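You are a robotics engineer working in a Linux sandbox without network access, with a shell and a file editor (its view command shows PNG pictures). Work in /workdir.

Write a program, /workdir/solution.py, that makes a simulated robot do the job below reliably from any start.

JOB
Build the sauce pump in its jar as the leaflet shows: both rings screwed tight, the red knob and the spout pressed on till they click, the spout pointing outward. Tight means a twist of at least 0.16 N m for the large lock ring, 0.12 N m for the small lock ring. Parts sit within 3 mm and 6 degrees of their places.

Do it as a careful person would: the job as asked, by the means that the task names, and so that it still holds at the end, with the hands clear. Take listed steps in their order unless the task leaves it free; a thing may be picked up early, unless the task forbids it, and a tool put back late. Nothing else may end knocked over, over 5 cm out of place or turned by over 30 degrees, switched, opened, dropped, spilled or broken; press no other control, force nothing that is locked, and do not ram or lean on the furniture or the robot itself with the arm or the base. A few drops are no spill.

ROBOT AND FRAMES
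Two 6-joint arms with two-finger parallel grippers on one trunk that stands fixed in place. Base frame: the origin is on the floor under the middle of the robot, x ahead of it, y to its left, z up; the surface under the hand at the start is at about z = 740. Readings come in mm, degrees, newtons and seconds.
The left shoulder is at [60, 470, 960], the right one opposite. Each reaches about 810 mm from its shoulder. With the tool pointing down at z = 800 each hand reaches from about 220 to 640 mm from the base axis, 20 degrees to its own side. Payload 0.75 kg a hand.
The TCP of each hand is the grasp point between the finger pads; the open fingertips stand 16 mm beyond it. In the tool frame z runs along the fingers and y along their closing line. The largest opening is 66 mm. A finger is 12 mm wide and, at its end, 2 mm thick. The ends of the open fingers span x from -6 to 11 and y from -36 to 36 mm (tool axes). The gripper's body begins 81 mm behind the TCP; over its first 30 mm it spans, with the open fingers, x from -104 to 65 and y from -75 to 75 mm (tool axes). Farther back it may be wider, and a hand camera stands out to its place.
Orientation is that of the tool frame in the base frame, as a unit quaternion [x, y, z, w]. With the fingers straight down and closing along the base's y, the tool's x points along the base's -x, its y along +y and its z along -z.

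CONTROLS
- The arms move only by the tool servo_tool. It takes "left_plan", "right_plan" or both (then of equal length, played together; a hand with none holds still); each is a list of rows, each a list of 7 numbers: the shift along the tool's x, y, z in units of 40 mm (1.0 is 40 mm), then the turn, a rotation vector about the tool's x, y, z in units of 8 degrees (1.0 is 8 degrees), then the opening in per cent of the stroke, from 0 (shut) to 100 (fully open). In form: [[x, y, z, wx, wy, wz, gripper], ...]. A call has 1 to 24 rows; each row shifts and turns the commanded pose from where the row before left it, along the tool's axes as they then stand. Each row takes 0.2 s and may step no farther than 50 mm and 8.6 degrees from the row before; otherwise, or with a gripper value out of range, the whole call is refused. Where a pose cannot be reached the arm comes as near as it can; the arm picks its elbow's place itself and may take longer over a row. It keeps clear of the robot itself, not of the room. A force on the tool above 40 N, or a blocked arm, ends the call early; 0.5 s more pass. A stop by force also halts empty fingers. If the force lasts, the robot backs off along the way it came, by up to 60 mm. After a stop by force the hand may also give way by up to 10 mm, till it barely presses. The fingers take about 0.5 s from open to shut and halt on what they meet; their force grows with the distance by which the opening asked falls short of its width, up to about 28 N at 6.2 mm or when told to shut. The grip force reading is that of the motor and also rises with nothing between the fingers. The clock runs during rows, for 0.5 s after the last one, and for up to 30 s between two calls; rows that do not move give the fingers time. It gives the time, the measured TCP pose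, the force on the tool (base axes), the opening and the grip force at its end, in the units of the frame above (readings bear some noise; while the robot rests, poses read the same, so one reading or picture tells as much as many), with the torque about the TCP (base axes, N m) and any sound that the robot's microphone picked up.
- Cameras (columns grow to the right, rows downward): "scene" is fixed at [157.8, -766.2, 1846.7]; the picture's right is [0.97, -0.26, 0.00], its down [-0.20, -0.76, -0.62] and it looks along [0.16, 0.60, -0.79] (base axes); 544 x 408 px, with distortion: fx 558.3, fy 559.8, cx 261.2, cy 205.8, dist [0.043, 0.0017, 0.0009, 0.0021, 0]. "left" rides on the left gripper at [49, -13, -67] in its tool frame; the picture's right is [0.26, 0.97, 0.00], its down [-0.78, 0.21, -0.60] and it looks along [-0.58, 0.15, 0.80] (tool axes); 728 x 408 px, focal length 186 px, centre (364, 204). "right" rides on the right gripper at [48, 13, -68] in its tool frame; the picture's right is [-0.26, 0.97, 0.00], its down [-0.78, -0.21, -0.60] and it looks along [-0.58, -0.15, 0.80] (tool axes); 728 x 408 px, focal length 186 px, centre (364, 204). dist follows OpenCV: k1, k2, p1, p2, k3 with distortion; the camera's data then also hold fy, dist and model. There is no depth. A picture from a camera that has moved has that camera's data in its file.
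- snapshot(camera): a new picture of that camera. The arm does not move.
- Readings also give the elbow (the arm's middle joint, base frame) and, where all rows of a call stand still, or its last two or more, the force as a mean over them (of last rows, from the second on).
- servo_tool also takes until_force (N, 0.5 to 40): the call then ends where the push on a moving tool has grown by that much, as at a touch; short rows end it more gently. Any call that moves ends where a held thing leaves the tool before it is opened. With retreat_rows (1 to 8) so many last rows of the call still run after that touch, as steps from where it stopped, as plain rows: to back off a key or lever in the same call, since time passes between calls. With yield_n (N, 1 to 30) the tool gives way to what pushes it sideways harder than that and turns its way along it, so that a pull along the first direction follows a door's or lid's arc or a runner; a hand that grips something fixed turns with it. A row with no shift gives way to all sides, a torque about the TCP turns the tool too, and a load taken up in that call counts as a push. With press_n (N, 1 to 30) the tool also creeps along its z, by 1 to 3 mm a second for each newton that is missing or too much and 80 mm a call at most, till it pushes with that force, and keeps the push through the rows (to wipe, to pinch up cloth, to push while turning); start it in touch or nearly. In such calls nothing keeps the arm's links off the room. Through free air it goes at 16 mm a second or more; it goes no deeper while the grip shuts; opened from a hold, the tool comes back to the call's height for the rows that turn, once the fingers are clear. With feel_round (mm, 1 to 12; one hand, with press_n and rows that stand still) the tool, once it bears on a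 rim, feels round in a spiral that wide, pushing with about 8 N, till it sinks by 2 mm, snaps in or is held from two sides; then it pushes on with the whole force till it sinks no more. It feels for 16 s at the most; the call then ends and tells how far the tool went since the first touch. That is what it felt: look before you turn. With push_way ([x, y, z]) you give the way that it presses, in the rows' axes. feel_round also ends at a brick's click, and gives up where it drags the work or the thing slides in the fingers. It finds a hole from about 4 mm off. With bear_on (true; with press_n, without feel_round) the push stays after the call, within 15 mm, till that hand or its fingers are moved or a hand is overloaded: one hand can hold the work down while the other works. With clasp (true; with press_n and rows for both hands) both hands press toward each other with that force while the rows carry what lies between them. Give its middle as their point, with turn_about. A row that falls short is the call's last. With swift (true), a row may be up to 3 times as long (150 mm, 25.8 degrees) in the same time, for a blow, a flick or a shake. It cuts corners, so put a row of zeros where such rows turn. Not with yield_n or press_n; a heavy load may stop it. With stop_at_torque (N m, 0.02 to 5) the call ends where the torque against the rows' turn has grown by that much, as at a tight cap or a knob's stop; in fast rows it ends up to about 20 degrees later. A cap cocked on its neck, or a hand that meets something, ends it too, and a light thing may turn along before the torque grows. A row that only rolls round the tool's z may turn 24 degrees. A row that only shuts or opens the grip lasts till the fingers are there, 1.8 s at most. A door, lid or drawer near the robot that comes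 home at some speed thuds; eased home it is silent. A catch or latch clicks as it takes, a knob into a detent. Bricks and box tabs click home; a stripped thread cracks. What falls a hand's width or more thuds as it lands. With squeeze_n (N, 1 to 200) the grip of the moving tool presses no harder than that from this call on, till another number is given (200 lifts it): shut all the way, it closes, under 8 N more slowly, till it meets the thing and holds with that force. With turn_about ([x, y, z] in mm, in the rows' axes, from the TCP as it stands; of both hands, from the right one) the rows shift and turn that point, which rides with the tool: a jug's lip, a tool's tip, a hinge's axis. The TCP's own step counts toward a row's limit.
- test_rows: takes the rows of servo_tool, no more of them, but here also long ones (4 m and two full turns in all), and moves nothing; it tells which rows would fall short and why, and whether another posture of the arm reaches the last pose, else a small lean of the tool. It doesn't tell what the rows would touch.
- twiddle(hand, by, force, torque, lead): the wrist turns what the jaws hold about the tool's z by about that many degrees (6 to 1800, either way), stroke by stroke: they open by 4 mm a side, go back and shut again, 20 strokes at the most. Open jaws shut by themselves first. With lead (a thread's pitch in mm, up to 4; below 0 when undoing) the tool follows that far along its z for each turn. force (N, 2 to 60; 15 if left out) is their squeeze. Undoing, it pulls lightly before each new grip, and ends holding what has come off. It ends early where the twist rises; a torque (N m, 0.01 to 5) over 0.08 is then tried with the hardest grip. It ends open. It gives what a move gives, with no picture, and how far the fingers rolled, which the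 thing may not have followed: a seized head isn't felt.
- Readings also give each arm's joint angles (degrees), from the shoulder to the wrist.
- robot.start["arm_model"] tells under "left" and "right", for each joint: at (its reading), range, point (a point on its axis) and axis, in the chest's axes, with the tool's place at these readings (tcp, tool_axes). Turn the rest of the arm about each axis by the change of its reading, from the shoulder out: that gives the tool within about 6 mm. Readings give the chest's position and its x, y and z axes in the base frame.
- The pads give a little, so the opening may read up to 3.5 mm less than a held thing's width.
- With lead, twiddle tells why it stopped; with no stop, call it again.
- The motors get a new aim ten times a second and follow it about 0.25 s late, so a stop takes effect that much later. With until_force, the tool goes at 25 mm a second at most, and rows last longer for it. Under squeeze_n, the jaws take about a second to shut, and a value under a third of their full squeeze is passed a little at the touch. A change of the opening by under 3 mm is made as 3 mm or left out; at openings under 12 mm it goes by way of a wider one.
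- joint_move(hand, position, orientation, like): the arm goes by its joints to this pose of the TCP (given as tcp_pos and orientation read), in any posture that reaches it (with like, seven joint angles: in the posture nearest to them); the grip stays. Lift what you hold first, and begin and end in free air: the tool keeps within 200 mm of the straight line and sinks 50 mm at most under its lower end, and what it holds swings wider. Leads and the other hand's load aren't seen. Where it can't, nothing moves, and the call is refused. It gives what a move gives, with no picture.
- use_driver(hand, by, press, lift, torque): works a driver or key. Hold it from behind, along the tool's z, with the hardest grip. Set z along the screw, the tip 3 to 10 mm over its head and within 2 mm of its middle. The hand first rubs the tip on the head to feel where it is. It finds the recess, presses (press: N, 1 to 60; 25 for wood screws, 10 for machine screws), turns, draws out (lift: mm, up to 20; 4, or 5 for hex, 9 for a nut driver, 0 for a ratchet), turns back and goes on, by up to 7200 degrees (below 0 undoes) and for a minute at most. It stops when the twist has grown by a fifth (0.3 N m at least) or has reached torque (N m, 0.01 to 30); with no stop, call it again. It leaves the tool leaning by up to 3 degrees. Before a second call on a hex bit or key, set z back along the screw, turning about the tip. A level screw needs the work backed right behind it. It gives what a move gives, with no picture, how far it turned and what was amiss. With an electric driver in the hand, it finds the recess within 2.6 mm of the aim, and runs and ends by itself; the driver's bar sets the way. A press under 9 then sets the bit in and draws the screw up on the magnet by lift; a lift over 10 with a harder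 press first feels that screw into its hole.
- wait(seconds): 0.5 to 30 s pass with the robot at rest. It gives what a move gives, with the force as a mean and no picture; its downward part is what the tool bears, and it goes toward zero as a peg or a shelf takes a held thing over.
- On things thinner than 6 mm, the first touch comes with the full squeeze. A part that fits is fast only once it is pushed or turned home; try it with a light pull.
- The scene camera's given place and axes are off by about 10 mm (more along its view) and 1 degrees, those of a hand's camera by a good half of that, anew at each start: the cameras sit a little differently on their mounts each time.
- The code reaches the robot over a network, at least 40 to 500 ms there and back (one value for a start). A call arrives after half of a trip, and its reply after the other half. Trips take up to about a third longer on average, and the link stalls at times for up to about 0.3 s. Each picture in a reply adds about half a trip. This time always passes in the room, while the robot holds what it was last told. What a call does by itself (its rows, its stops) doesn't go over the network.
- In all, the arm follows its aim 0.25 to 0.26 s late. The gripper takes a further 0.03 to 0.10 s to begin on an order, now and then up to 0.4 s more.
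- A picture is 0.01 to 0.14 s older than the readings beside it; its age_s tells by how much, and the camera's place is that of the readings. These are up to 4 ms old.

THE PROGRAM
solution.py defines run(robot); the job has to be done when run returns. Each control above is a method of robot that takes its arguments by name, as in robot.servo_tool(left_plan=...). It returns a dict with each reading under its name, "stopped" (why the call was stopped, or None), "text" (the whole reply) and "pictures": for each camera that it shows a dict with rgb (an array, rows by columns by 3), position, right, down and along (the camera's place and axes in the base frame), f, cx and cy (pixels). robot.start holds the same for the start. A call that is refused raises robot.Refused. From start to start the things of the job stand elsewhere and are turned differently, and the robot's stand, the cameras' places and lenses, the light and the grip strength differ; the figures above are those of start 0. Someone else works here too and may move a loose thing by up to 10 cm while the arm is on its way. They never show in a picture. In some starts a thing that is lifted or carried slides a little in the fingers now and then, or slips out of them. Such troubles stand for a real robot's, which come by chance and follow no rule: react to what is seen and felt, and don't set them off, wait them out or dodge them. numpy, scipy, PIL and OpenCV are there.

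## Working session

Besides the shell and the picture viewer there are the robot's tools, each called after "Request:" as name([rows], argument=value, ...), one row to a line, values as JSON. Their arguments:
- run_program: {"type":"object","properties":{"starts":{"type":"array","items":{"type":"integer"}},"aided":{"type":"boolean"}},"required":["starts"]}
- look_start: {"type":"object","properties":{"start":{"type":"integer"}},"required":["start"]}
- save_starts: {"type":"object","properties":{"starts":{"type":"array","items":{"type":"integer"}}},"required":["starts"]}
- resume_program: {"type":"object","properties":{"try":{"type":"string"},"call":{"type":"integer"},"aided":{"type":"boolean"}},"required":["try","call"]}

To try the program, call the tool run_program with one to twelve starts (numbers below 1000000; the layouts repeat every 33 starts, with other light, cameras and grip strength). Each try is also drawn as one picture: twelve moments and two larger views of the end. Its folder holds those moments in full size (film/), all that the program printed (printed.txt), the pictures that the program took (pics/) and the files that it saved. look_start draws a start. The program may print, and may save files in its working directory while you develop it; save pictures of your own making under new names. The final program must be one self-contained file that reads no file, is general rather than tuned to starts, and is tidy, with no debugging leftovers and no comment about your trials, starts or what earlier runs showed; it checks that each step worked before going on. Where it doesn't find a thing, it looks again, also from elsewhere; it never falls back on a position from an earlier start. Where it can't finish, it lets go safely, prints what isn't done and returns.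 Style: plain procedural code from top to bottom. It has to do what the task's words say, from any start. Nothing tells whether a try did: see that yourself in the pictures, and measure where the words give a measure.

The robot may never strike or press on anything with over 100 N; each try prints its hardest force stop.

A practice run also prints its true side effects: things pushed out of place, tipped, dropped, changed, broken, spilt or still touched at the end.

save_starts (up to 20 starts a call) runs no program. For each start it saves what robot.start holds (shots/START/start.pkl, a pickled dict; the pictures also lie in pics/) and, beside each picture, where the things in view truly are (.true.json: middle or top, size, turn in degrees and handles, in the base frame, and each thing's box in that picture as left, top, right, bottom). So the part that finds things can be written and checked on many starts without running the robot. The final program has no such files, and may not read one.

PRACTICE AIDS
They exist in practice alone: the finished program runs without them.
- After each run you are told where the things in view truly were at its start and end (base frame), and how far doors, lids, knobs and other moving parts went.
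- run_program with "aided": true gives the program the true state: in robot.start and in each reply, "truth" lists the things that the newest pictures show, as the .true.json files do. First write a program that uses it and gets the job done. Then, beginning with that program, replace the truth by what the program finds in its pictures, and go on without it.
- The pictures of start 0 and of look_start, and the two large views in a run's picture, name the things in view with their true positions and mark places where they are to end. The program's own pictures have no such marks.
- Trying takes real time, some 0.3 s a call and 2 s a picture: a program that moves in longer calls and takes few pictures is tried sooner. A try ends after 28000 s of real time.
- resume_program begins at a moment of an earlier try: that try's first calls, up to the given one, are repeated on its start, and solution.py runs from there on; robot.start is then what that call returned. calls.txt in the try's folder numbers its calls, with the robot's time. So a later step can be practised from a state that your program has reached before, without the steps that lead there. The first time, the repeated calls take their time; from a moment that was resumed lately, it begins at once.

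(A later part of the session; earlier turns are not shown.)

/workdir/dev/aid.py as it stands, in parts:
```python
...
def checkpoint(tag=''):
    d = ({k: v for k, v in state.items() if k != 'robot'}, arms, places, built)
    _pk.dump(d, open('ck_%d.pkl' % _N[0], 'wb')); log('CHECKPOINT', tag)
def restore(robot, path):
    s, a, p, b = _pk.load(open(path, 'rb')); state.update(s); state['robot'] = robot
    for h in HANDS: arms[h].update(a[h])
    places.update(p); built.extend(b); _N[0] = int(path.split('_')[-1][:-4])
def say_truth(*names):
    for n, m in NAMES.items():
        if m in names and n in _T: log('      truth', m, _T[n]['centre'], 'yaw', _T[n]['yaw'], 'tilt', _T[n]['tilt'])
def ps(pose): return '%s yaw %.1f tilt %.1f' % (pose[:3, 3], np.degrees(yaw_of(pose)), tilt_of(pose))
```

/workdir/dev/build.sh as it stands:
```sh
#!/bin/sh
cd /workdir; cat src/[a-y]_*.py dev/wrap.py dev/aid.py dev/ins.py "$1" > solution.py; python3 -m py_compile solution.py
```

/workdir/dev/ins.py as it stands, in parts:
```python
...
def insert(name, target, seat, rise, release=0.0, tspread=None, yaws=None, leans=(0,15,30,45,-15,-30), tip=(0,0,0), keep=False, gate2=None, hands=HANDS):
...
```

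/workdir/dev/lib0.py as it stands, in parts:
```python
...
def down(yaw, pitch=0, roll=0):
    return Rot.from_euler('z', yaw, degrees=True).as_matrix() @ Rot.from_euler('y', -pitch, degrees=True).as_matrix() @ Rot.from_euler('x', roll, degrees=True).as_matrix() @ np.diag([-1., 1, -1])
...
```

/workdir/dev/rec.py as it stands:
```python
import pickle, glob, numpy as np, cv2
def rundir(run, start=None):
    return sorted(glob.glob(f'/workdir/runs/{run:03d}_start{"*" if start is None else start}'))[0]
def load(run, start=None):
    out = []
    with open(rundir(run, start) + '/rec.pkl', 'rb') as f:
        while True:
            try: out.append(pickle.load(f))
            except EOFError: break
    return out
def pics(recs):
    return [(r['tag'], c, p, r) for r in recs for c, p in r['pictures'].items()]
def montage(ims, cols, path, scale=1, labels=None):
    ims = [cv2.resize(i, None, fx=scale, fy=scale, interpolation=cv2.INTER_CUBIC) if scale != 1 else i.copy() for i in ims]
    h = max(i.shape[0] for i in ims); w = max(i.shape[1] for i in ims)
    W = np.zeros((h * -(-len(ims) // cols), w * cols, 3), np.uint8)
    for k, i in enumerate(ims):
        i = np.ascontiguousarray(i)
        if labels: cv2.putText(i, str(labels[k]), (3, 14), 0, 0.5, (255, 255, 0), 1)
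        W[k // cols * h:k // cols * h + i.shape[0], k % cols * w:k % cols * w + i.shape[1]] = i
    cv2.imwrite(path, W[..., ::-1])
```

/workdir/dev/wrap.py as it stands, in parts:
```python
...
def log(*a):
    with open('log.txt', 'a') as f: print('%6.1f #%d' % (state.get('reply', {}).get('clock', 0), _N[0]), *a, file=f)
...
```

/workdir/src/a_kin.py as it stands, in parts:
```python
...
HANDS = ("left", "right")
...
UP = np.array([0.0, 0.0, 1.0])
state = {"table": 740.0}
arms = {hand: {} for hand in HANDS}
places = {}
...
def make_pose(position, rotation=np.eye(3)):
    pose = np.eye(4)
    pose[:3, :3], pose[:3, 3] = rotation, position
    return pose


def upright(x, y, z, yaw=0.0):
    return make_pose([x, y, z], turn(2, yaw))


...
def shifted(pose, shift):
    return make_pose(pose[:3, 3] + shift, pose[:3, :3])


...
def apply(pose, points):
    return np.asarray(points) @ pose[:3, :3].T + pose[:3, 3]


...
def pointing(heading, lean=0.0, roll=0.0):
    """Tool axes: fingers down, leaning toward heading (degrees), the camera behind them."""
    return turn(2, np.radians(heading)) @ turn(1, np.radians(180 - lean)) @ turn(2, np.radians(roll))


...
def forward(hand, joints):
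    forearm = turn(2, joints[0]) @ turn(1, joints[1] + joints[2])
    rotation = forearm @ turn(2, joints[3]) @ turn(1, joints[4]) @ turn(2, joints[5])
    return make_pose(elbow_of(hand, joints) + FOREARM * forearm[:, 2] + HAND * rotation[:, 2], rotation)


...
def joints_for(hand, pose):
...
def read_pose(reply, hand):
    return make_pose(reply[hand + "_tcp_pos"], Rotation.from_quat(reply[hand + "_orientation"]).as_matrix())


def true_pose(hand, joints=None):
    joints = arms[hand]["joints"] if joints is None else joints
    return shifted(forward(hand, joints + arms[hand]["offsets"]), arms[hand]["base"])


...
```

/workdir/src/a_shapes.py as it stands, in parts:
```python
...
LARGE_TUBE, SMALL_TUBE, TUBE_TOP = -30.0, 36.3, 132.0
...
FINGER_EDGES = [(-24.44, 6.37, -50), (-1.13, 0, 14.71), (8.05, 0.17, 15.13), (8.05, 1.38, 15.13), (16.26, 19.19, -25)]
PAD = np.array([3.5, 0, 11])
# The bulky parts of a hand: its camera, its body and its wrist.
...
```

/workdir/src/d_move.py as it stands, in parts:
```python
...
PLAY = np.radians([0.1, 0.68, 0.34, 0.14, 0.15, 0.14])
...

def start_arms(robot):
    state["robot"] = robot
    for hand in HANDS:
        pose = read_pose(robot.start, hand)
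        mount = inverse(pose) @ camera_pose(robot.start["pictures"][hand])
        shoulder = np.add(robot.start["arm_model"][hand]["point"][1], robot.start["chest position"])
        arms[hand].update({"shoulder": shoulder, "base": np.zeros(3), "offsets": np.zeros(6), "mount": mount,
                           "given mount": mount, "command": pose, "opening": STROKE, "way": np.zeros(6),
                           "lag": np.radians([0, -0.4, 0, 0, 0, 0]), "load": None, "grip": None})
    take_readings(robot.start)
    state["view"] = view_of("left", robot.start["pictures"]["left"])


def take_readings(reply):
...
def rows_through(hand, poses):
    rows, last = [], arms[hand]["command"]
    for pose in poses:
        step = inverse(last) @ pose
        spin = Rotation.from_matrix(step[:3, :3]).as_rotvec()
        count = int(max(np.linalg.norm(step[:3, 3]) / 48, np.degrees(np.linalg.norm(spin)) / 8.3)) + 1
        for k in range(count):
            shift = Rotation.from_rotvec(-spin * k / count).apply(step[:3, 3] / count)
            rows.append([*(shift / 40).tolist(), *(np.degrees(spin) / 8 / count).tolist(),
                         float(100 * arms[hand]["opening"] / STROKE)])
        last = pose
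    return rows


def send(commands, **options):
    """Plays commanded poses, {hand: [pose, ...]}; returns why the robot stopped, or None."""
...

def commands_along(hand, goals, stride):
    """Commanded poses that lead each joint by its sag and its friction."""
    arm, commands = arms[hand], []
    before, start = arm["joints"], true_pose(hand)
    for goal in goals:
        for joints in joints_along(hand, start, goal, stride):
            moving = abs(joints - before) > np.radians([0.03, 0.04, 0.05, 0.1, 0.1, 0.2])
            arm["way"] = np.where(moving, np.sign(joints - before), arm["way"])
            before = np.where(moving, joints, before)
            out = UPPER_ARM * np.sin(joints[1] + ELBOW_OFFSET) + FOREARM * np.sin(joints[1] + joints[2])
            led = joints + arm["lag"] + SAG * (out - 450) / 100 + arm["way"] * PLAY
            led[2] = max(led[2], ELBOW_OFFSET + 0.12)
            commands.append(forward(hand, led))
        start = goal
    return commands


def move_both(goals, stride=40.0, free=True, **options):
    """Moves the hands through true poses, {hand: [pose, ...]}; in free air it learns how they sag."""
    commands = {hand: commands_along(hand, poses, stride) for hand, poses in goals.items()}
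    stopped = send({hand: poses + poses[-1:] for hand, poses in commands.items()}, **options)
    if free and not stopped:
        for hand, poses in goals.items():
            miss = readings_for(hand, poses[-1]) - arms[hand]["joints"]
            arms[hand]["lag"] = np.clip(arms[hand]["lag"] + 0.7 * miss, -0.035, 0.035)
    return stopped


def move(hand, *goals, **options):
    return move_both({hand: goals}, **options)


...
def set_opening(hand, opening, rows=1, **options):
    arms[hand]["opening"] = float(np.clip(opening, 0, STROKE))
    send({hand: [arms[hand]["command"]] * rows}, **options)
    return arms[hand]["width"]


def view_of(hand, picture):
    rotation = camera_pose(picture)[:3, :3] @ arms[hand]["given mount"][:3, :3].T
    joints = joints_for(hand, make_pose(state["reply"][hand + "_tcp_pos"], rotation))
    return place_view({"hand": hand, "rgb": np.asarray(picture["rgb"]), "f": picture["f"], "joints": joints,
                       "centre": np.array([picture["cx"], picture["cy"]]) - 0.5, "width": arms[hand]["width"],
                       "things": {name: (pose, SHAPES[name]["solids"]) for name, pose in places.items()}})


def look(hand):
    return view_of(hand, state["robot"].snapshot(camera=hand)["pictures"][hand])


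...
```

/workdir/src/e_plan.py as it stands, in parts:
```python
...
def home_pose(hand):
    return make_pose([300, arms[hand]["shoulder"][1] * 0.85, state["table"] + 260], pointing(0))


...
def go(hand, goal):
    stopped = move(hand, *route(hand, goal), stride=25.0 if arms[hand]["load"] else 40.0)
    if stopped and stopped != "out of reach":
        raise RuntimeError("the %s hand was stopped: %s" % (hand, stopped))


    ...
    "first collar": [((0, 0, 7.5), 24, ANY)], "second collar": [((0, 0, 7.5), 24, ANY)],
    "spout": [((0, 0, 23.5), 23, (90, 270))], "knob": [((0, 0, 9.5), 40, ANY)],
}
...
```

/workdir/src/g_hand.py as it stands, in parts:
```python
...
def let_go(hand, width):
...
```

View /workdir/tmp/o.png

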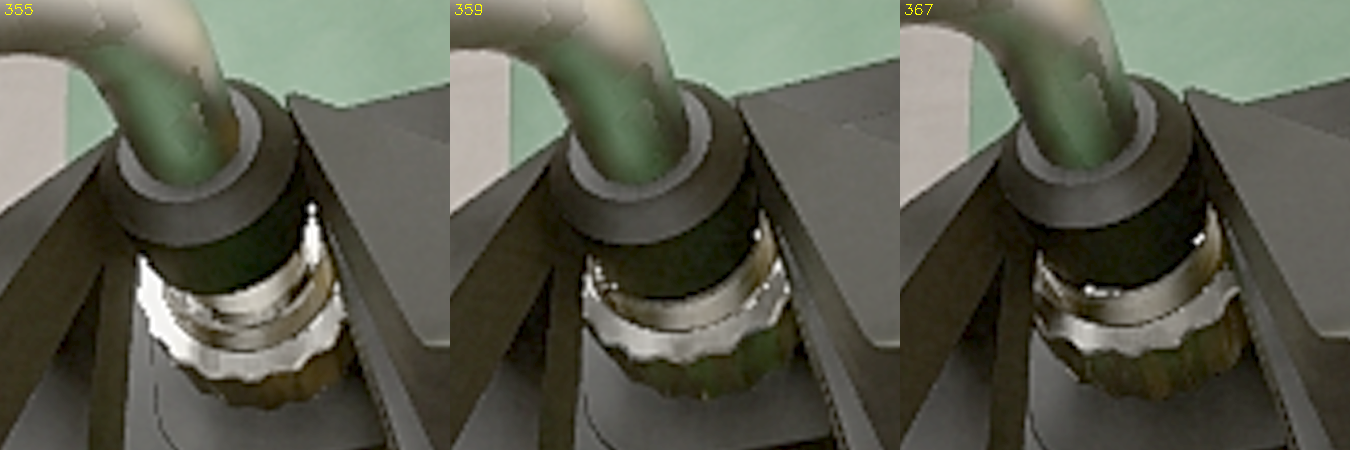

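```bash
cd /workdir; cat > dev/t14.py <<'E'
from offl import *
def jac(h,q):
    P=forward(h,q); J=[]
    for d in np.eye(6)*1e-5:
        Q=forward(h,q+d); J.append(np.r_[(Q[:3,3]-P[:3,3])/1000,Rotation.from_matrix(Q[:3,:3]@P[:3,:3].T).as_rotvec()]/1e-5)
    return np.array(J)
for runs in ([(13,0),(15,0),(16,0),(19,0)],[(7,26),(8,26)],[(11,5)]):
  for h in HANDS:
    D=[]
    for run,s in runs:
        R=load(run,s); arms[h].update(shoulder=np.array([60.,470 if h=='left' else -470,960]))
        for i,r in enumerate(R[:-1]):
            if r['call'][0]!='servo_tool' or h+'_plan' not in r['call'][1] or len(r['call'][1])>2 or 'arms' not in r or 'command' not in R[i+1]['arms'][h]: continue
            q=joints_for(h,read_pose(r,h)); c=joints_for(h,R[i+1]['arms'][h]['command'])
            if abs(c-q).max()<.05: D.append(np.r_[c-q,-jac(h,q)@np.r_[r[h+'_wrist_force'],r[h+'_moment']]])
    D=np.array(D)
    if len(D)<10: continue
    out=[]
    for j in range(6):
        k,b=np.polyfit(D[:,j],D[:,6+j],1); out.append('%.1f(r%.2f)'%(k,np.corrcoef(D[:,j],D[:,6+j])[0,1]))
    print(runs,h,len(D),out)
E
python3 dev/t14.py
```

```text
[(13, 0), (15, 0), (16, 0), (19, 0)] left 146 ['14.9(r0.20)', '34.0(r0.41)', '47.3(r0.43)', '2.8(r0.25)', '-12.5(r-0.10)', '-0.6(r-0.17)']
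[(13, 0), (15, 0), (16, 0), (19, 0)] right 102 ['12.2(r0.11)', '38.3(r0.42)', '13.0(r0.18)', '7.4(r0.30)', '-7.4(r-0.12)', '0.4(r0.12)']Traceback (most recent call last):
  File "/workdir/dev/t14.py", line 13, in <module>
    if r['call'][0]!='servo_tool' or h+'_plan' not in r['call'][1] or len(r['call'][1])>2 or 'arms' not in r or 'command' not in R[i+1]['arms'][h]: continue
       ~^^^^^^^^
KeyError: 'call'
```

```bash
cd /workdir; cat > dev/e11.py <<'E'
def jac(h,q):
    P=forward(h,q); J=[]
    for d in np.eye(6)*1e-5:
        Q=forward(h,q+d); J.append(np.r_[(Q[:3,3]-P[:3,3])/1000,Rotation.from_matrix(Q[:3,:3]@P[:3,:3].T).as_rotvec()]/1e-5)
    return np.array(J)
def main(robot):
    start_arms(robot); h='right'; rng=np.random.default_rng(0); D=[]
    arms[h]['opening']=0
    for head,lean in ((0,0),(70,35),(-30,30)):
        G=make_pose([400,-330,752],pointing(head,lean))
        move(h,shifted(G,90*UP)); move(h,shifted(G,30*UP)); move(h,G,stride=5,free=False)
        q0=arms[h]['joints'].copy(); c0=joints_for(h,arms[h]['command'])
        K=np.array([150,200,150,50,50,20.])
        for F in [(0,0,-5),(0,0,-10),(0,0,-15),(0,0,-20),(0,0,-25),(5,0,-25),(-5,0,-25),(0,5,-25),(0,-5,-25),(0,0,-25),(0,0,-15),(0,0,-5)]:
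            c=c0+jac(h,q0)@np.r_[F,0,0,0]/K
            if send({h:[forward(h,c)]*3}): break
            q=arms[h]['joints']; r=state['reply']; tau=-jac(h,q)@np.r_[r[h+'_wrist_force'],r[h+'_moment']]
            D.append(np.r_[c-q,tau]); log(F,arms[h]['force'],forward(h,q)[:3,3]-forward(h,q0)[:3,3],'c-q',np.degrees(c-q),'tau',tau)
        move(h,shifted(G,90*UP),free=False)
    D=np.array(D)
    for j in range(6): log(j,np.polyfit(D[:,j],D[:,6+j],1),np.corrcoef(D[:,j],D[:,6+j])[0,1])
E
sh dev/build.sh dev/e11.py
```

```text
(no output)
```

Request:
run_program(starts=[0])

```text
start 0: the program ran to its end; ended at 49 s after 31 calls; force stops 3, the hardest at 44 N; side effects: none; picture: runs/022_start0/film.png
truly, at the start (base frame, mm): pump jar middle [326.0, 63.0, 796.0], turned -179.0 degrees; pump body middle [553.0, 246.0, 806.0], turned -177.0 degrees; large valve ball middle [491.0, -47.0, 749.0], turned -145.0 degrees; small valve ball middle [345.0, -59.0, 747.0], turned 137.0 degrees; pump spring middle [559.0, 462.0, 762.0], turned -37.0 degrees; piston rod middle [482.0, 350.0, 798.0], turned 99.0 degrees; pump lid middle [322.0, 214.0, 751.0], turned -93.0 degrees; guide bush middle [326.0, 357.0, 751.0], turned -18.0 degrees; portion collar middle [317.0, -120.0, 745.0], turned -129.0 degrees; portion collar middle [259.0, -238.0, 745.0], turned 151.0 degrees; large lock ring middle [582.0, -180.0, 754.0], turned -37.0 degrees; small lock ring middle [380.0, -142.0, 747.0], turned -59.0 degrees; plunger knob middle [594.0, -111.0, 751.0], turned 93.0 degrees; pump spout middle [529.0, -1.0, 751.0], turned 6.0 degrees; drying block middle [505.0, -170.0, 750.0], turned -90.0 degrees; wooden grip middle [430.0, 460.0, 780.0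], turned 90.0 degrees
truly, at the end (base frame, mm): pump jar middle [326.0, 63.0, 796.0], turned -179.0 degrees; pump body middle [553.0, 246.0, 806.0], turned -177.0 degrees; large valve ball middle [491.0, -47.0, 749.0], turned -145.0 degrees; small valve ball middle [345.0, -59.0, 747.0], turned 137.0 degrees; pump spring middle [559.0, 462.0, 762.0], turned -37.0 degrees; piston rod middle [482.0, 350.0, 798.0], turned 99.0 degrees; pump lid middle [322.0, 214.0, 751.0], turned -93.0 degrees; guide bush middle [326.0, 357.0, 751.0], turned -18.0 degrees; portion collar middle [317.0, -120.0, 745.0], turned -129.0 degrees; portion collar middle [259.0, -238.0, 745.0], turned 151.0 degrees; large lock ring middle [582.0, -180.0, 754.0], turned -37.0 degrees; small lock ring middle [380.0, -142.0, 747.0], turned -59.0 degrees; plunger knob middle [594.0, -111.0, 751.0], turned 93.0 degrees; pump spout middle [529.0, -1.0, 751.0], turned 6.0 degrees; drying block middle [505.0, -170.0, 750.0], turned -90.0 degrees; drip tray middle [490.0, -685.0, 750.0], turned -90.0 degrees
```

```bash
cd /workdir; cut -c11-200 runs/022_start0/log.txt
```

```text
(0, 0, -5) [-8.9 -3.  25.5] [-0.  -0.1 -0.1] c-q [-0.34  1.69  0.05 -0.85 -1.03  0.47] tau [-0.26  7.2   0.08 -0.06 -2.15  0.04]
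(0, 0, -10) [-11.   -4.4  32.9] [ 0.1 -0.1 -0.2] c-q [-0.34  2.19  0.41 -0.85 -1.03  0.48] tau [-0.08  9.56  0.43 -0.01 -2.51  0.04]
   >> servo_tool stopped in row 3 (right hand): the force on the tool passed its limit at 43 N (the readings are from after the stop); the commanded pose is now the measured one ['stops so f
   >> servo_tool None ['stops so far: 1, the hardest at 43 N']
   >> servo_tool None ['stops so far: 1, the hardest at 43 N']
   >> servo_tool None ['stops so far: 1, the hardest at 43 N']
    >> servo_tool stopped in row 7 (right hand): the force on the tool passed its limit at 44 N (the readings are from after the stop); the commanded pose is now the measured one ['stops so 
    >> servo_tool None ['stops so far: 2, the hardest at 44 N']
 (0, 0, -5) [5.3 2.1 3.3] [-0.3  0.1  0.1] c-q [-0.14  0.63  0.18 -0.4  -0.25  0.18] tau [-0.05  2.26  2.96 -0.67 -0.36  0.03]
    >> servo_tool None ['stops so far: 2, the hardest at 44 N']
 (0, 0, -10) [5.1 2.7 8.5] [-0.4  0.  -0.1] c-q [-0.29  1.23  0.35 -0.91 -0.39  0.49] tau [-0.31  4.15  3.83 -0.85 -0.94  0.08]
    >> servo_tool None ['stops so far: 2, the hardest at 44 N']
 (0, 0, -15) [ 5.9  3.2 14.2] [-0.4  0.  -0.2] c-q [-0.37  1.77  0.7  -0.88 -0.75  0.26] tau [-0.33  6.37  5.18 -1.21 -1.46  0.07]
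    >> servo_tool None ['stops so far: 2, the hardest at 44 N']
 (0, 0, -20) [ 5.5  2.6 22.2] [-0.3 -0.1 -0.3] c-q [-0.46  2.33  0.94 -1.32 -1.01  0.43] tau [-0.16  9.08  6.28 -1.46 -2.01  0.05]
    >> servo_tool None ['stops so far: 2, the hardest at 44 N']
 (0, 0, -25) [ 3.6  2.8 31.6] [-0.2 -0.1 -0.4] c-q [-0.52  2.85  1.23 -1.66 -1.4   0.51] tau [-0.5  12.01  6.99 -1.67 -3.09  0.02]
    >> servo_tool None ['stops so far: 2, the hardest at 44 N']
 (5, 0, -25) [-4.2  0.2 35.3] [-0.1  0.1 -0.5] c-q [-0.98  2.64  0.39 -1.06 -1.52  0.25] tau [-0.84 11.57  3.93 -0.91 -3.66  0.04]
    >> servo_tool None ['stops so far: 2, the hardest at 44 N']
 (-5, 0, -25) [12.8  5.7 28.2] [-0.4 -0.1 -0.4] c-q [-0.39  3.25  1.92 -2.48 -0.63  0.64] tau [-0.07 12.91 10.84 -2.53 -2.36  0.04]
    >> servo_tool None ['stops so far: 2, the hardest at 44 N']
 (0, 5, -25) [ 8.2  1.7 24.8] [-0.5  0.  -0.3] c-q [ 0.03  2.92  1.12 -1.27 -0.32  0.28] tau [ 0.56 10.64  7.99 -1.75 -1.68  0.12]
    >> servo_tool None ['stops so far: 2, the hardest at 44 N']
 (0, -5, -25) [ 3.9  6.3 34.7] [-0.3 -0.  -0.5] c-q [-1.49  3.06  1.27 -1.5  -1.71  0.1 ] tau [-1.56 13.33  7.93 -1.99 -3.81 -0.03]
    >> servo_tool None ['stops so far: 2, the hardest at 44 N']
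 (0, 0, -25) [ 4.8  5.9 29.9] [-0.4  0.1 -0.4] c-q [-0.86  3.06  1.17 -1.36 -0.79  0.08] tau [-1.23 11.83  7.54 -1.85 -3.03 -0.02]
    >> servo_tool None ['stops so far: 2, the hardest at 44 N']
 (0, 0, -15) [ 3.9  3.6 13.1] [-0.4  0.2 -0.4] c-q [-0.76  1.97  0.62 -0.79 -0.   -0.06] tau [-0.56  5.63  4.2  -1.05 -1.26 -0.02]
    >> servo_tool None ['stops so far: 2, the hardest at 44 N']
 (0, 0, -5) [2.  2.6 4.2] [-1.4  0.3  0. ] c-q [-0.57  0.95 -0.07 -0.14  0.54 -0.24] tau [-0.52  2.04  1.8  -0.46 -0.48  0.01]
    >> servo_tool None ['stops so far: 2, the hardest at 44 N']
    >> servo_tool None ['stops so far: 2, the hardest at 44 N']
    >> servo_tool None ['stops so far: 2, the hardest at 44 N']
    >> servo_tool None ['stops so far: 2, the hardest at 44 N']
    >> servo_tool None ['stops so far: 2, the hardest at 44 N']
    >> servo_tool None ['stops so far: 2, the hardest at 44 N']
 (0, 0, -5) [-10.7  -4.   24.6] [ 0.1 -0.1 -0.1] c-q [-0.17  1.68 -0.49  0.82 -1.6  -0.37] tau [-0.02  6.26 -1.04 -0.19 -2.27  0.02]
    >> servo_tool None ['stops so far: 2, the hardest at 44 N']
 (0, 0, -10) [-9.9 -3.8 34.4] [ 0.2 -0.2 -0.2] c-q [-0.1   2.18 -0.1   0.74 -1.94 -0.12] tau [-0.01  9.86  0.88  0.33 -2.94  0.07]
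    >> servo_tool stopped in row 3 (right hand): the force on the tool passed its limit at 42 N (the readings are from after the stop); the commanded pose is now the measured one ['stops so 
    >> servo_tool None ['stops so far: 3, the hardest at 44 N']
 0 [71.52  0.23] 0.9399401020953149
 1 [257.05  -1.23] 0.9676957650677077
 2 [292.29   1.27] 0.9559352170841343
 3 [47.25 -0.3 ] 0.840949332218281
 4 [73.87 -1.01] 0.8336033992020111
 5 [2.61 0.03] 0.3429010533540196
 real time 36
```

```bash
cd /workdir
python3 - <<'E'
s=open('/workdir/src/d_move.py').read()
s=s.replace('''

def start_arms''','''STIFFNESS = np.array([72e3, 255e3, 280e3, 48e3, 75e3, 20e3])


def start_arms''',1)
s=s.replace('''def commands_along(hand, goals, stride):
    """Commanded poses that lead each joint by its sag and its friction."""''','''def commands_along(hand, goals, stride, push):
    """Commanded poses that lead each joint by its sag, its friction and its share of a push straight down."""''')
s=s.replace('''            before = np.where(moving, joints, before)
''','''            before = np.where(moving, joints, before)
            heights = [apply(forward(hand, joints + step), PAD)[2] for step in [np.zeros(6), *(1e-4 * np.eye(6))]]
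            strain = push * (heights[0] - np.array(heights[1:])) / 1e-4 / STIFFNESS
            arm["way"] = np.where(abs(strain) > PLAY / 2, np.sign(strain), arm["way"])
''')
s=s.replace('''+ arm["way"] * PLAY
''','''+ arm["way"] * PLAY + strain
''')
s=s.replace("def move_both(goals, stride=40.0, free=True, **options):","def move_both(goals, stride=40.0, free=True, push=0.0, **options):")
s=s.replace("commands_along(hand, poses, stride) for","commands_along(hand, poses, stride, push) for")
s=s.replace("    if free and not stopped:","    if free and not push and not stopped:")
s=s.replace('''        count = int(max(np.linalg.norm(step[:3, 3]) / 48, np.degrees(np.linalg.norm(spin)) / 8.3)) + 1
''','''        widest = 23 if abs(step[:3, 3]).max() < 1e-6 and abs(spin[:2]).max() < 1e-6 else 8.3
        count = int(max(np.linalg.norm(step[:3, 3]) / 48, np.degrees(np.linalg.norm(spin)) / widest)) + 1
''')
s=s.replace('''            rows.append([*(shift / 40).tolist(), *(np.degrees(spin) / 8 / count).tolist(),''','''            rows.append([*(shift / 40).round(8).tolist(), *(np.degrees(spin) / 8 / count).round(8).tolist(),''')
s=s.replace('''def view_of(''','''def roll(hand, angle, step, **options):
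    """Rolls the hand about its own axis, by so many degrees a row."""
    angles = np.linspace(0, np.radians(angle), int(np.ceil(abs(angle) / step)) + 1)[1:]
    return send({hand: [arms[hand]["command"] @ upright(0, 0, 0, part) for part in angles]}, **options)


def view_of(''')
open('/workdir/src/d_move.py','w').write(s)
s=open('/workdir/src/a_shapes.py').read()
s=s.replace("PAD = np.array([3.5, 0, 11])","PAD = np.array([2.0, 0, 11])")
open('/workdir/src/a_shapes.py','w').write(s)
s=open('/workdir/src/e_plan.py').read()
s=s.replace("(0, 0, 23.5), 23","(0, 0, 25), 23")
open('/workdir/src/e_plan.py','w').write(s)
E
cat > dev/e10.py <<'E'
def push(hand, name, forces, rel):
    anchor = true_pose(hand)
    for f in forces:
        move(hand, shifted(anchor, (true_pose(hand)[2,3] - anchor[2,3]) * UP), push=f)
        log('pushed', f, ps(rel()), arms[hand]['force']); heard = state['reply'].get('heard'); v = [look(hand)]; say_truth(name)
        if heard: break
    move(hand, shifted(anchor, (true_pose(hand)[2,3] - anchor[2,3]) * UP), push=0.01); log('eased', ps(rel()), arms[hand]['force'])
def main(robot):
    restore(robot, '/workdir/runs/019_start0/ck_331.pkl')
    hand, way, rel = insert('spout', 'body', upright(SMALL_TUBE,0,TUBE_TOP-16), 19, release=6, keep=True, leans=[s*l for s in (1,-1) for l in range(50,100,6)])
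    checkpoint('spout in')
    push(hand, 'spout', (4, 8, 12, 16, 20, 24), rel)
    arms[hand]['load'] = None; set_opening(hand, 32, rows=2); move(hand, true_pose(hand) @ make_pose([0,0,-45]), stride=12); look(hand); say_truth('spout', 'jar')
    places['spout'] = places['body'] @ upright(SMALL_TUBE,0,TUBE_TOP-16)
    checkpoint('spout')
    hand, way, rel = insert('knob', 'rod', upright(0,0,103.5), 14, release=6, keep=True, tspread=[0.7,0.7,0.7,0.015,0.015,0])
    checkpoint('knob on')
    push(hand, 'knob', (4, 8, 12, 16, 20, 24), rel)
    let_go(hand, 40); look(hand); say_truth('knob', 'rod'); checkpoint('knob')
    P = arms[hand]['command'] @ make_pose([0,0,-10])
    for k in range(2):
        take_readings(robot.joint_move(hand=hand, position=P[:3,3].tolist(), orientation=Rotation.from_matrix(P[:3,:3]).as_quat().tolist(), like=state['reply'][hand + '_joint angles']))
        arms[hand]['command'] = P; log('jm', np.degrees(joints_for(hand, P) - arms[hand]['joints']), np.degrees(arms[hand]['lag']))
        go(hand, home_pose(hand)); log('jm', np.degrees(joints_for(hand, arms[hand]['command']) - arms[hand]['joints'])); P = arms[hand]['command']
E
sh dev/build.sh dev/e10.py
```

```text
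(no output)
```

Request:
resume_program(try="019_start0", call=331, aided=true)

```text
start 0: the program ran to its end; ended at 634 s after 78 calls; force stops 0; side effects: none; picture: runs/023_start0/film.png
truly, at the start (base frame, mm): pump jar middle [326.0, 63.0, 796.0], turned -179.0 degrees; pump body middle [553.0, 246.0, 806.0], turned -177.0 degrees; large valve ball middle [491.0, -47.0, 749.0], turned -145.0 degrees; small valve ball middle [345.0, -59.0, 747.0], turned 137.0 degrees; pump spring middle [559.0, 462.0, 762.0], turned -37.0 degrees; piston rod middle [482.0, 350.0, 798.0], turned 99.0 degrees; pump lid middle [322.0, 214.0, 751.0], turned -93.0 degrees; guide bush middle [326.0, 357.0, 751.0], turned -18.0 degrees; portion collar middle [317.0, -120.0, 745.0], turned -129.0 degrees; portion collar middle [259.0, -238.0, 745.0], turned 151.0 degrees; large lock ring middle [582.0, -180.0, 754.0], turned -37.0 degrees; small lock ring middle [380.0, -142.0, 747.0], turned -59.0 degrees; plunger knob middle [594.0, -111.0, 751.0], turned 93.0 degrees; pump spout middle [529.0, -1.0, 751.0], turned 6.0 degrees; drying block middle [505.0, -170.0, 750.0], turned -90.0 degrees; wooden grip middle [430.0, 460.0, 780.0], turned 90.0 degrees
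truly, at the end (base frame, mm): pump jar middle [326.0, 63.0, 796.0], turned -179.0 degrees; pump body middle [326.0, 63.0, 822.0], turned 180.0 degrees; pump lid middle [326.0, 64.0, 857.0], turned -179.0 degrees; portion collar middle [356.0, 62.0, 909.0], turned -53.0 degrees; portion collar middle [356.0, 62.0, 920.0], turned 91.0 degrees; large lock ring middle [356.0, 63.0, 882.0], turned 53.0 degrees; small lock ring middle [290.0, 63.0, 876.0], turned 45.0 degrees; plunger knob middle [356.0, 63.0, 953.0], turned 108.0 degrees; pump spout middle [259.0, 63.0, 906.0], turned -178.0 degrees; wooden grip middle [430.0, 460.0, 780.0], turned 90.0 degrees; end knob middle [340.0, 480.0, 750.0], turned 90.0 degrees; heat guard middle [360.0, 570.0, 747.0], turned 90.0 degrees; three-armed stem middle [512.0, 560.0, 812.0], turned -90.0 degrees; knurled nut middle [295.0, 700.0, 747.0], turned 90.0 degrees; drying block middle [505.0, -170.0, 750.0], turned -90.0 degrees; drip tray middle [490.0, -685.0, 750.0], turned -90.0 degrees
```

```bash
cd /workdir; grep -v "step \|mine" runs/023_start0/log.txt | cut -c8-150
```

```text
#331 PICK spout right cost 19.9 [498.06  -3.17 761.42] yaw 96.0 tilt 153.0
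#333    refit spout [494.82  26.01 761.42] yaw 6.1 tilt 101.0 moved [-0.16  4.42  1.13] share 0.30 n 143
#338       settle [-0.06  0.11 -0.63]
#338    at grasp, miss [-0.06  0.11 -0.63]
#339    width 21.5 28.1
#341    in hand spout [-3.73 -0.02  0.65] [ 0.11 -0.44  0.33] share 0.30 n 125
#341       truth spout [527.0, -2.0, 772.0] yaw 6.0 tilt 100
#345    refit body [326.5   58.99 755.56] yaw -179.4 tilt 0.0 moved [-0.01 -0.3   0.73] share 0.31 n 59
#345    in hand spout [-0.56  0.17  0.91] [ 0.09 -0.86  0.02] share 0.41 n 123
#347    refit body [326.49  58.78 755.66] yaw -179.4 tilt 0.0 moved [0.02 0.2  0.11] share 0.28 n 117
#347    in hand spout [-0.06  0.09  0.24] [0.   0.17 0.31] share 0.43 n 124
#350       settle [-1.12  0.45  0.64]
#351       settle [-0.73  0.23 -0.58]
#352       settle [ 0.24 -0.45  0.18]
#352    hover [-0.23  0.45 23.18] yaw 0.1 tilt 0.3
#352       truth body [326.0, 63.0, 822.0] yaw -180.0 tilt 0
#352       truth spout [259.0, 62.0, 927.0] yaw -178.0 tilt 1
#353    down to 10 None [-0.31 -0.51  8.74] yaw 0.2 tilt 0.3 force [-1.5 -3.   1.4]
#354       truth body [326.0, 63.0, 822.0] yaw -180.0 tilt 0
#354       truth spout [259.0, 63.0, 913.0] yaw -178.0 tilt 1
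#355    down to 6 None [ 0.21 -0.16  4.78] yaw 0.1 tilt 0.4 force [0.9 0.9 1. ]
#356       truth body [326.0, 63.0, 822.0] yaw -180.0 tilt 0
#356       truth spout [259.0, 62.0, 909.0] yaw -178.0 tilt 1
#356 CHECKPOINT spout in
#357 pushed 4 [0.67 0.18 3.38] yaw 0.2 tilt 0.5 [-0.3 -0.1  8.1]
#358       truth spout [258.0, 62.0, 908.0] yaw -178.0 tilt 1
#359 pushed 8 [0.62 0.3  3.22] yaw 0.2 tilt 0.7 [-0.4 -0.1 12.8]
#360       truth spout [258.0, 62.0, 908.0] yaw -178.0 tilt 1
#361 pushed 12 [ 0.43 -0.01  3.2 ] yaw -0.0 tilt 0.6 [-1.1 -2.3 16.9]
#362       truth spout [258.0, 62.0, 908.0] yaw -178.0 tilt 1
#363 pushed 16 [0.31 0.11 3.13] yaw 0.1 tilt 0.8 [-0.8 -1.2 23.3]
#364       truth spout [258.0, 62.0, 908.0] yaw -178.0 tilt 2
#365 pushed 20 [-0.28  0.23  2.58] yaw 0.3 tilt 1.6 [-1.8 -2.4 26.2]
#366       truth spout [258.0, 62.0, 907.0] yaw -178.0 tilt 2
#367 pushed 24 [-0.44  0.16  2.53] yaw 0.2 tilt 1.6 [-2.1 -2.4 32.8]
#368       truth spout [258.0, 62.0, 907.0] yaw -178.0 tilt 2
#369 eased [ 0.62 -0.52  3.24] yaw 0.1 tilt 0.8 [-3.  -2.2  2.3]
#372       truth jar [326.0, 63.0, 796.0] yaw -179.0 tilt 0
#372       truth spout [259.0, 63.0, 906.0] yaw -178.0 tilt 0
#372 CHECKPOINT spout
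#372 PICK knob right cost 9.0 [ 591.34 -113.66  760.03] yaw -135.0 tilt 150.0
#374    refit knob [ 593.33 -115.72  741.08] yaw 0.0 tilt 0.0 moved [-0.67 -4.72  1.08] share 0.62 n 110
#378    at grasp, miss [ 0.28 -0.59  0.28]
#379    width 38.9 27.9
#381    in hand knob [-1.    0.04 -0.85] [-0.04 -1.68  0.02] share 0.64 n 103
#381       truth knob [595.0, -111.0, 775.0] yaw 93.0 tilt 0
#383    refit rod [356.64  60.71 837.29] yaw -179.6 tilt 0.6 moved [-0.24 -0.06  0.15] share 0.59 n 28
#383    in hand knob [-0.13 -0.07  0.16] [ 0.04 -0.07 -0.1 ] share 0.61 n 104
#385    refit rod [356.66  60.71 837.3 ] yaw -179.6 tilt 0.6 moved [-0.02 -0.    0.01] share 0.54 n 54
#385    in hand knob [ 0.01  0.04 -0.09] [-0.01 -0.09 -0.03] share 0.60 n 103
#388       settle [-1.23 -1.05 -0.37]
#389       settle [-0.77 -0.28  2.34]
#390       settle [0.9  0.79 1.61]
#391       settle [0.78 0.5  0.61]
#391    hover [ 0.84  0.45 18.61] yaw 0.3 tilt 0.5
#391       truth rod [356.0, 63.0, 896.0] yaw 71.0 tilt 0
#391       truth knob [358.0, 65.0, 969.0] yaw 108.0 tilt 1
#392    down to 6 None [-0.6   0.03  5.2 ] yaw 0.2 tilt 0.8 force [1.1 2.  2.3]
#393       truth rod [356.0, 63.0, 897.0] yaw 71.0 tilt 0
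#393       truth knob [357.0, 64.0, 955.0] yaw 108.0 tilt 1
#393 CHECKPOINT knob on
#394 pushed 4 [-0.62 -0.03  4.2 ] yaw 0.2 tilt 0.8 [0.4 0.5 6.7]
#395       truth knob [356.0, 64.0, 954.0] yaw 108.0 tilt 2
#396 pushed 8 [-0.62 -0.37  3.46] yaw 0.2 tilt 1.1 [ 2.3  3.5 13.9]
#397       truth knob [356.0, 64.0, 954.0] yaw 108.0 tilt 1
#398 pushed 12 [-0.71 -0.66  3.26] yaw 0.2 tilt 1.1 [ 0.9  3.  16.3]
#399       truth knob [356.0, 63.0, 954.0] yaw 108.0 tilt 1
#400    >> servo_tool None ['heard: snap']
#400 pushed 16 [-1.49 -1.6   2.12] yaw 0.3 tilt 1.5 [-1.5 -1.3 19.8]
#401       truth knob [356.0, 62.0, 953.0] yaw 108.0 tilt 0
#402 eased [ 0.04 -0.1   2.4 ] yaw 0.3 tilt 1.3 [-0.8 -1.4  3.4]
#405       truth rod [356.0, 63.0, 896.0] yaw 71.0 tilt 0
#405       truth knob [356.0, 63.0, 953.0] yaw 108.0 tilt 0
#405 CHECKPOINT knob
#406 jm [-0.09 -2.23  0.11  0.02 -0.06 -0.09] [ 0.02 -0.06 -0.39  0.13  0.17  0.15]
#407 jm [-0.03 -0.93 -0.1   0.02  0.37  0.19]
#408 jm [-0.05 -0.77 -0.14  0.02  0.26  0.04] [ 0.06 -0.61 -0.06  0.15 -0.01  0.08]
#409 jm [ 0.14 -1.07  0.17  0.11 -0.23 -0.26]
#409 real time 156
```

```bash
cd /workdir; ls src dev runs; wc -l src/* dev/*.py
```

```text
dev:
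aid.py
ba.py
build.sh
dimfit.py
e1.py
e10.py
e11.py
e2.py
e3.py
e4.py
e5.py
e6.py
e7.py
e8.py
e9.py
fitkin.py
ins.py
joints.py
layouts.py
lib0.py
lib1.py
offl.py
rec.py
show.py
t1.py
t10.py
t11.py
t12.py
t13.py
t14.py
t2.py
t3.py
t4.py
t5.py
t6.py
t7.py
t8.py
t9.py
wrap.py
zoom.py

runs:
003_start4
004_start26
005_start26
006_start26
007_start0
007_start26
008_start0
008_start26
009_start0
010_start0
011_start5
012_start0
012_start11
012_start26
012_start3
013_start0
014_start0
015_start0
016_start0
017_start0
018_start0
019_start0
020_start0
021_start0
022_start0
023_start0

src:
a_kin.py
a_shapes.py
b_cam.py
c_calib.py
d_move.py
e_plan.py
g_hand.py
   153 src/a_kin.py
   100 src/a_shapes.py
   154 src/b_cam.py
    79 src/c_calib.py
   184 src/d_move.py
   163 src/e_plan.py
    75 src/g_hand.py
    28 dev/aid.py
    69 dev/ba.py
    51 dev/dimfit.py
    25 dev/e1.py
    24 dev/e10.py
    21 dev/e11.py
    30 dev/e2.py
    22 dev/e3.py
    22 dev/e4.py
    18 dev/e5.py
    27 dev/e6.py
    36 dev/e7.py
     3 dev/e8.py
    37 dev/e9.py
    37 dev/fitkin.py
    38 dev/ins.py
     9 dev/joints.py
    12 dev/layouts.py
    46 dev/lib0.py
    32 dev/lib1.py
    63 dev/offl.py
    21 dev/rec.py
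    28 dev/show.py
    19 dev/t1.py
    10 dev/t10.py
     9 dev/t11.py
    16 dev/t12.py
    39 dev/t13.py
    21 dev/t14.py
    24 dev/t2.py
    35 dev/t3.py
    21 dev/t4.py
    19 dev/t5.py
    24 dev/t6.py
    18 dev/t7.py
     9 dev/t8.py
    20 dev/t9.py
    28 dev/wrap.py
    13 dev/zoom.py
  1932 total
```

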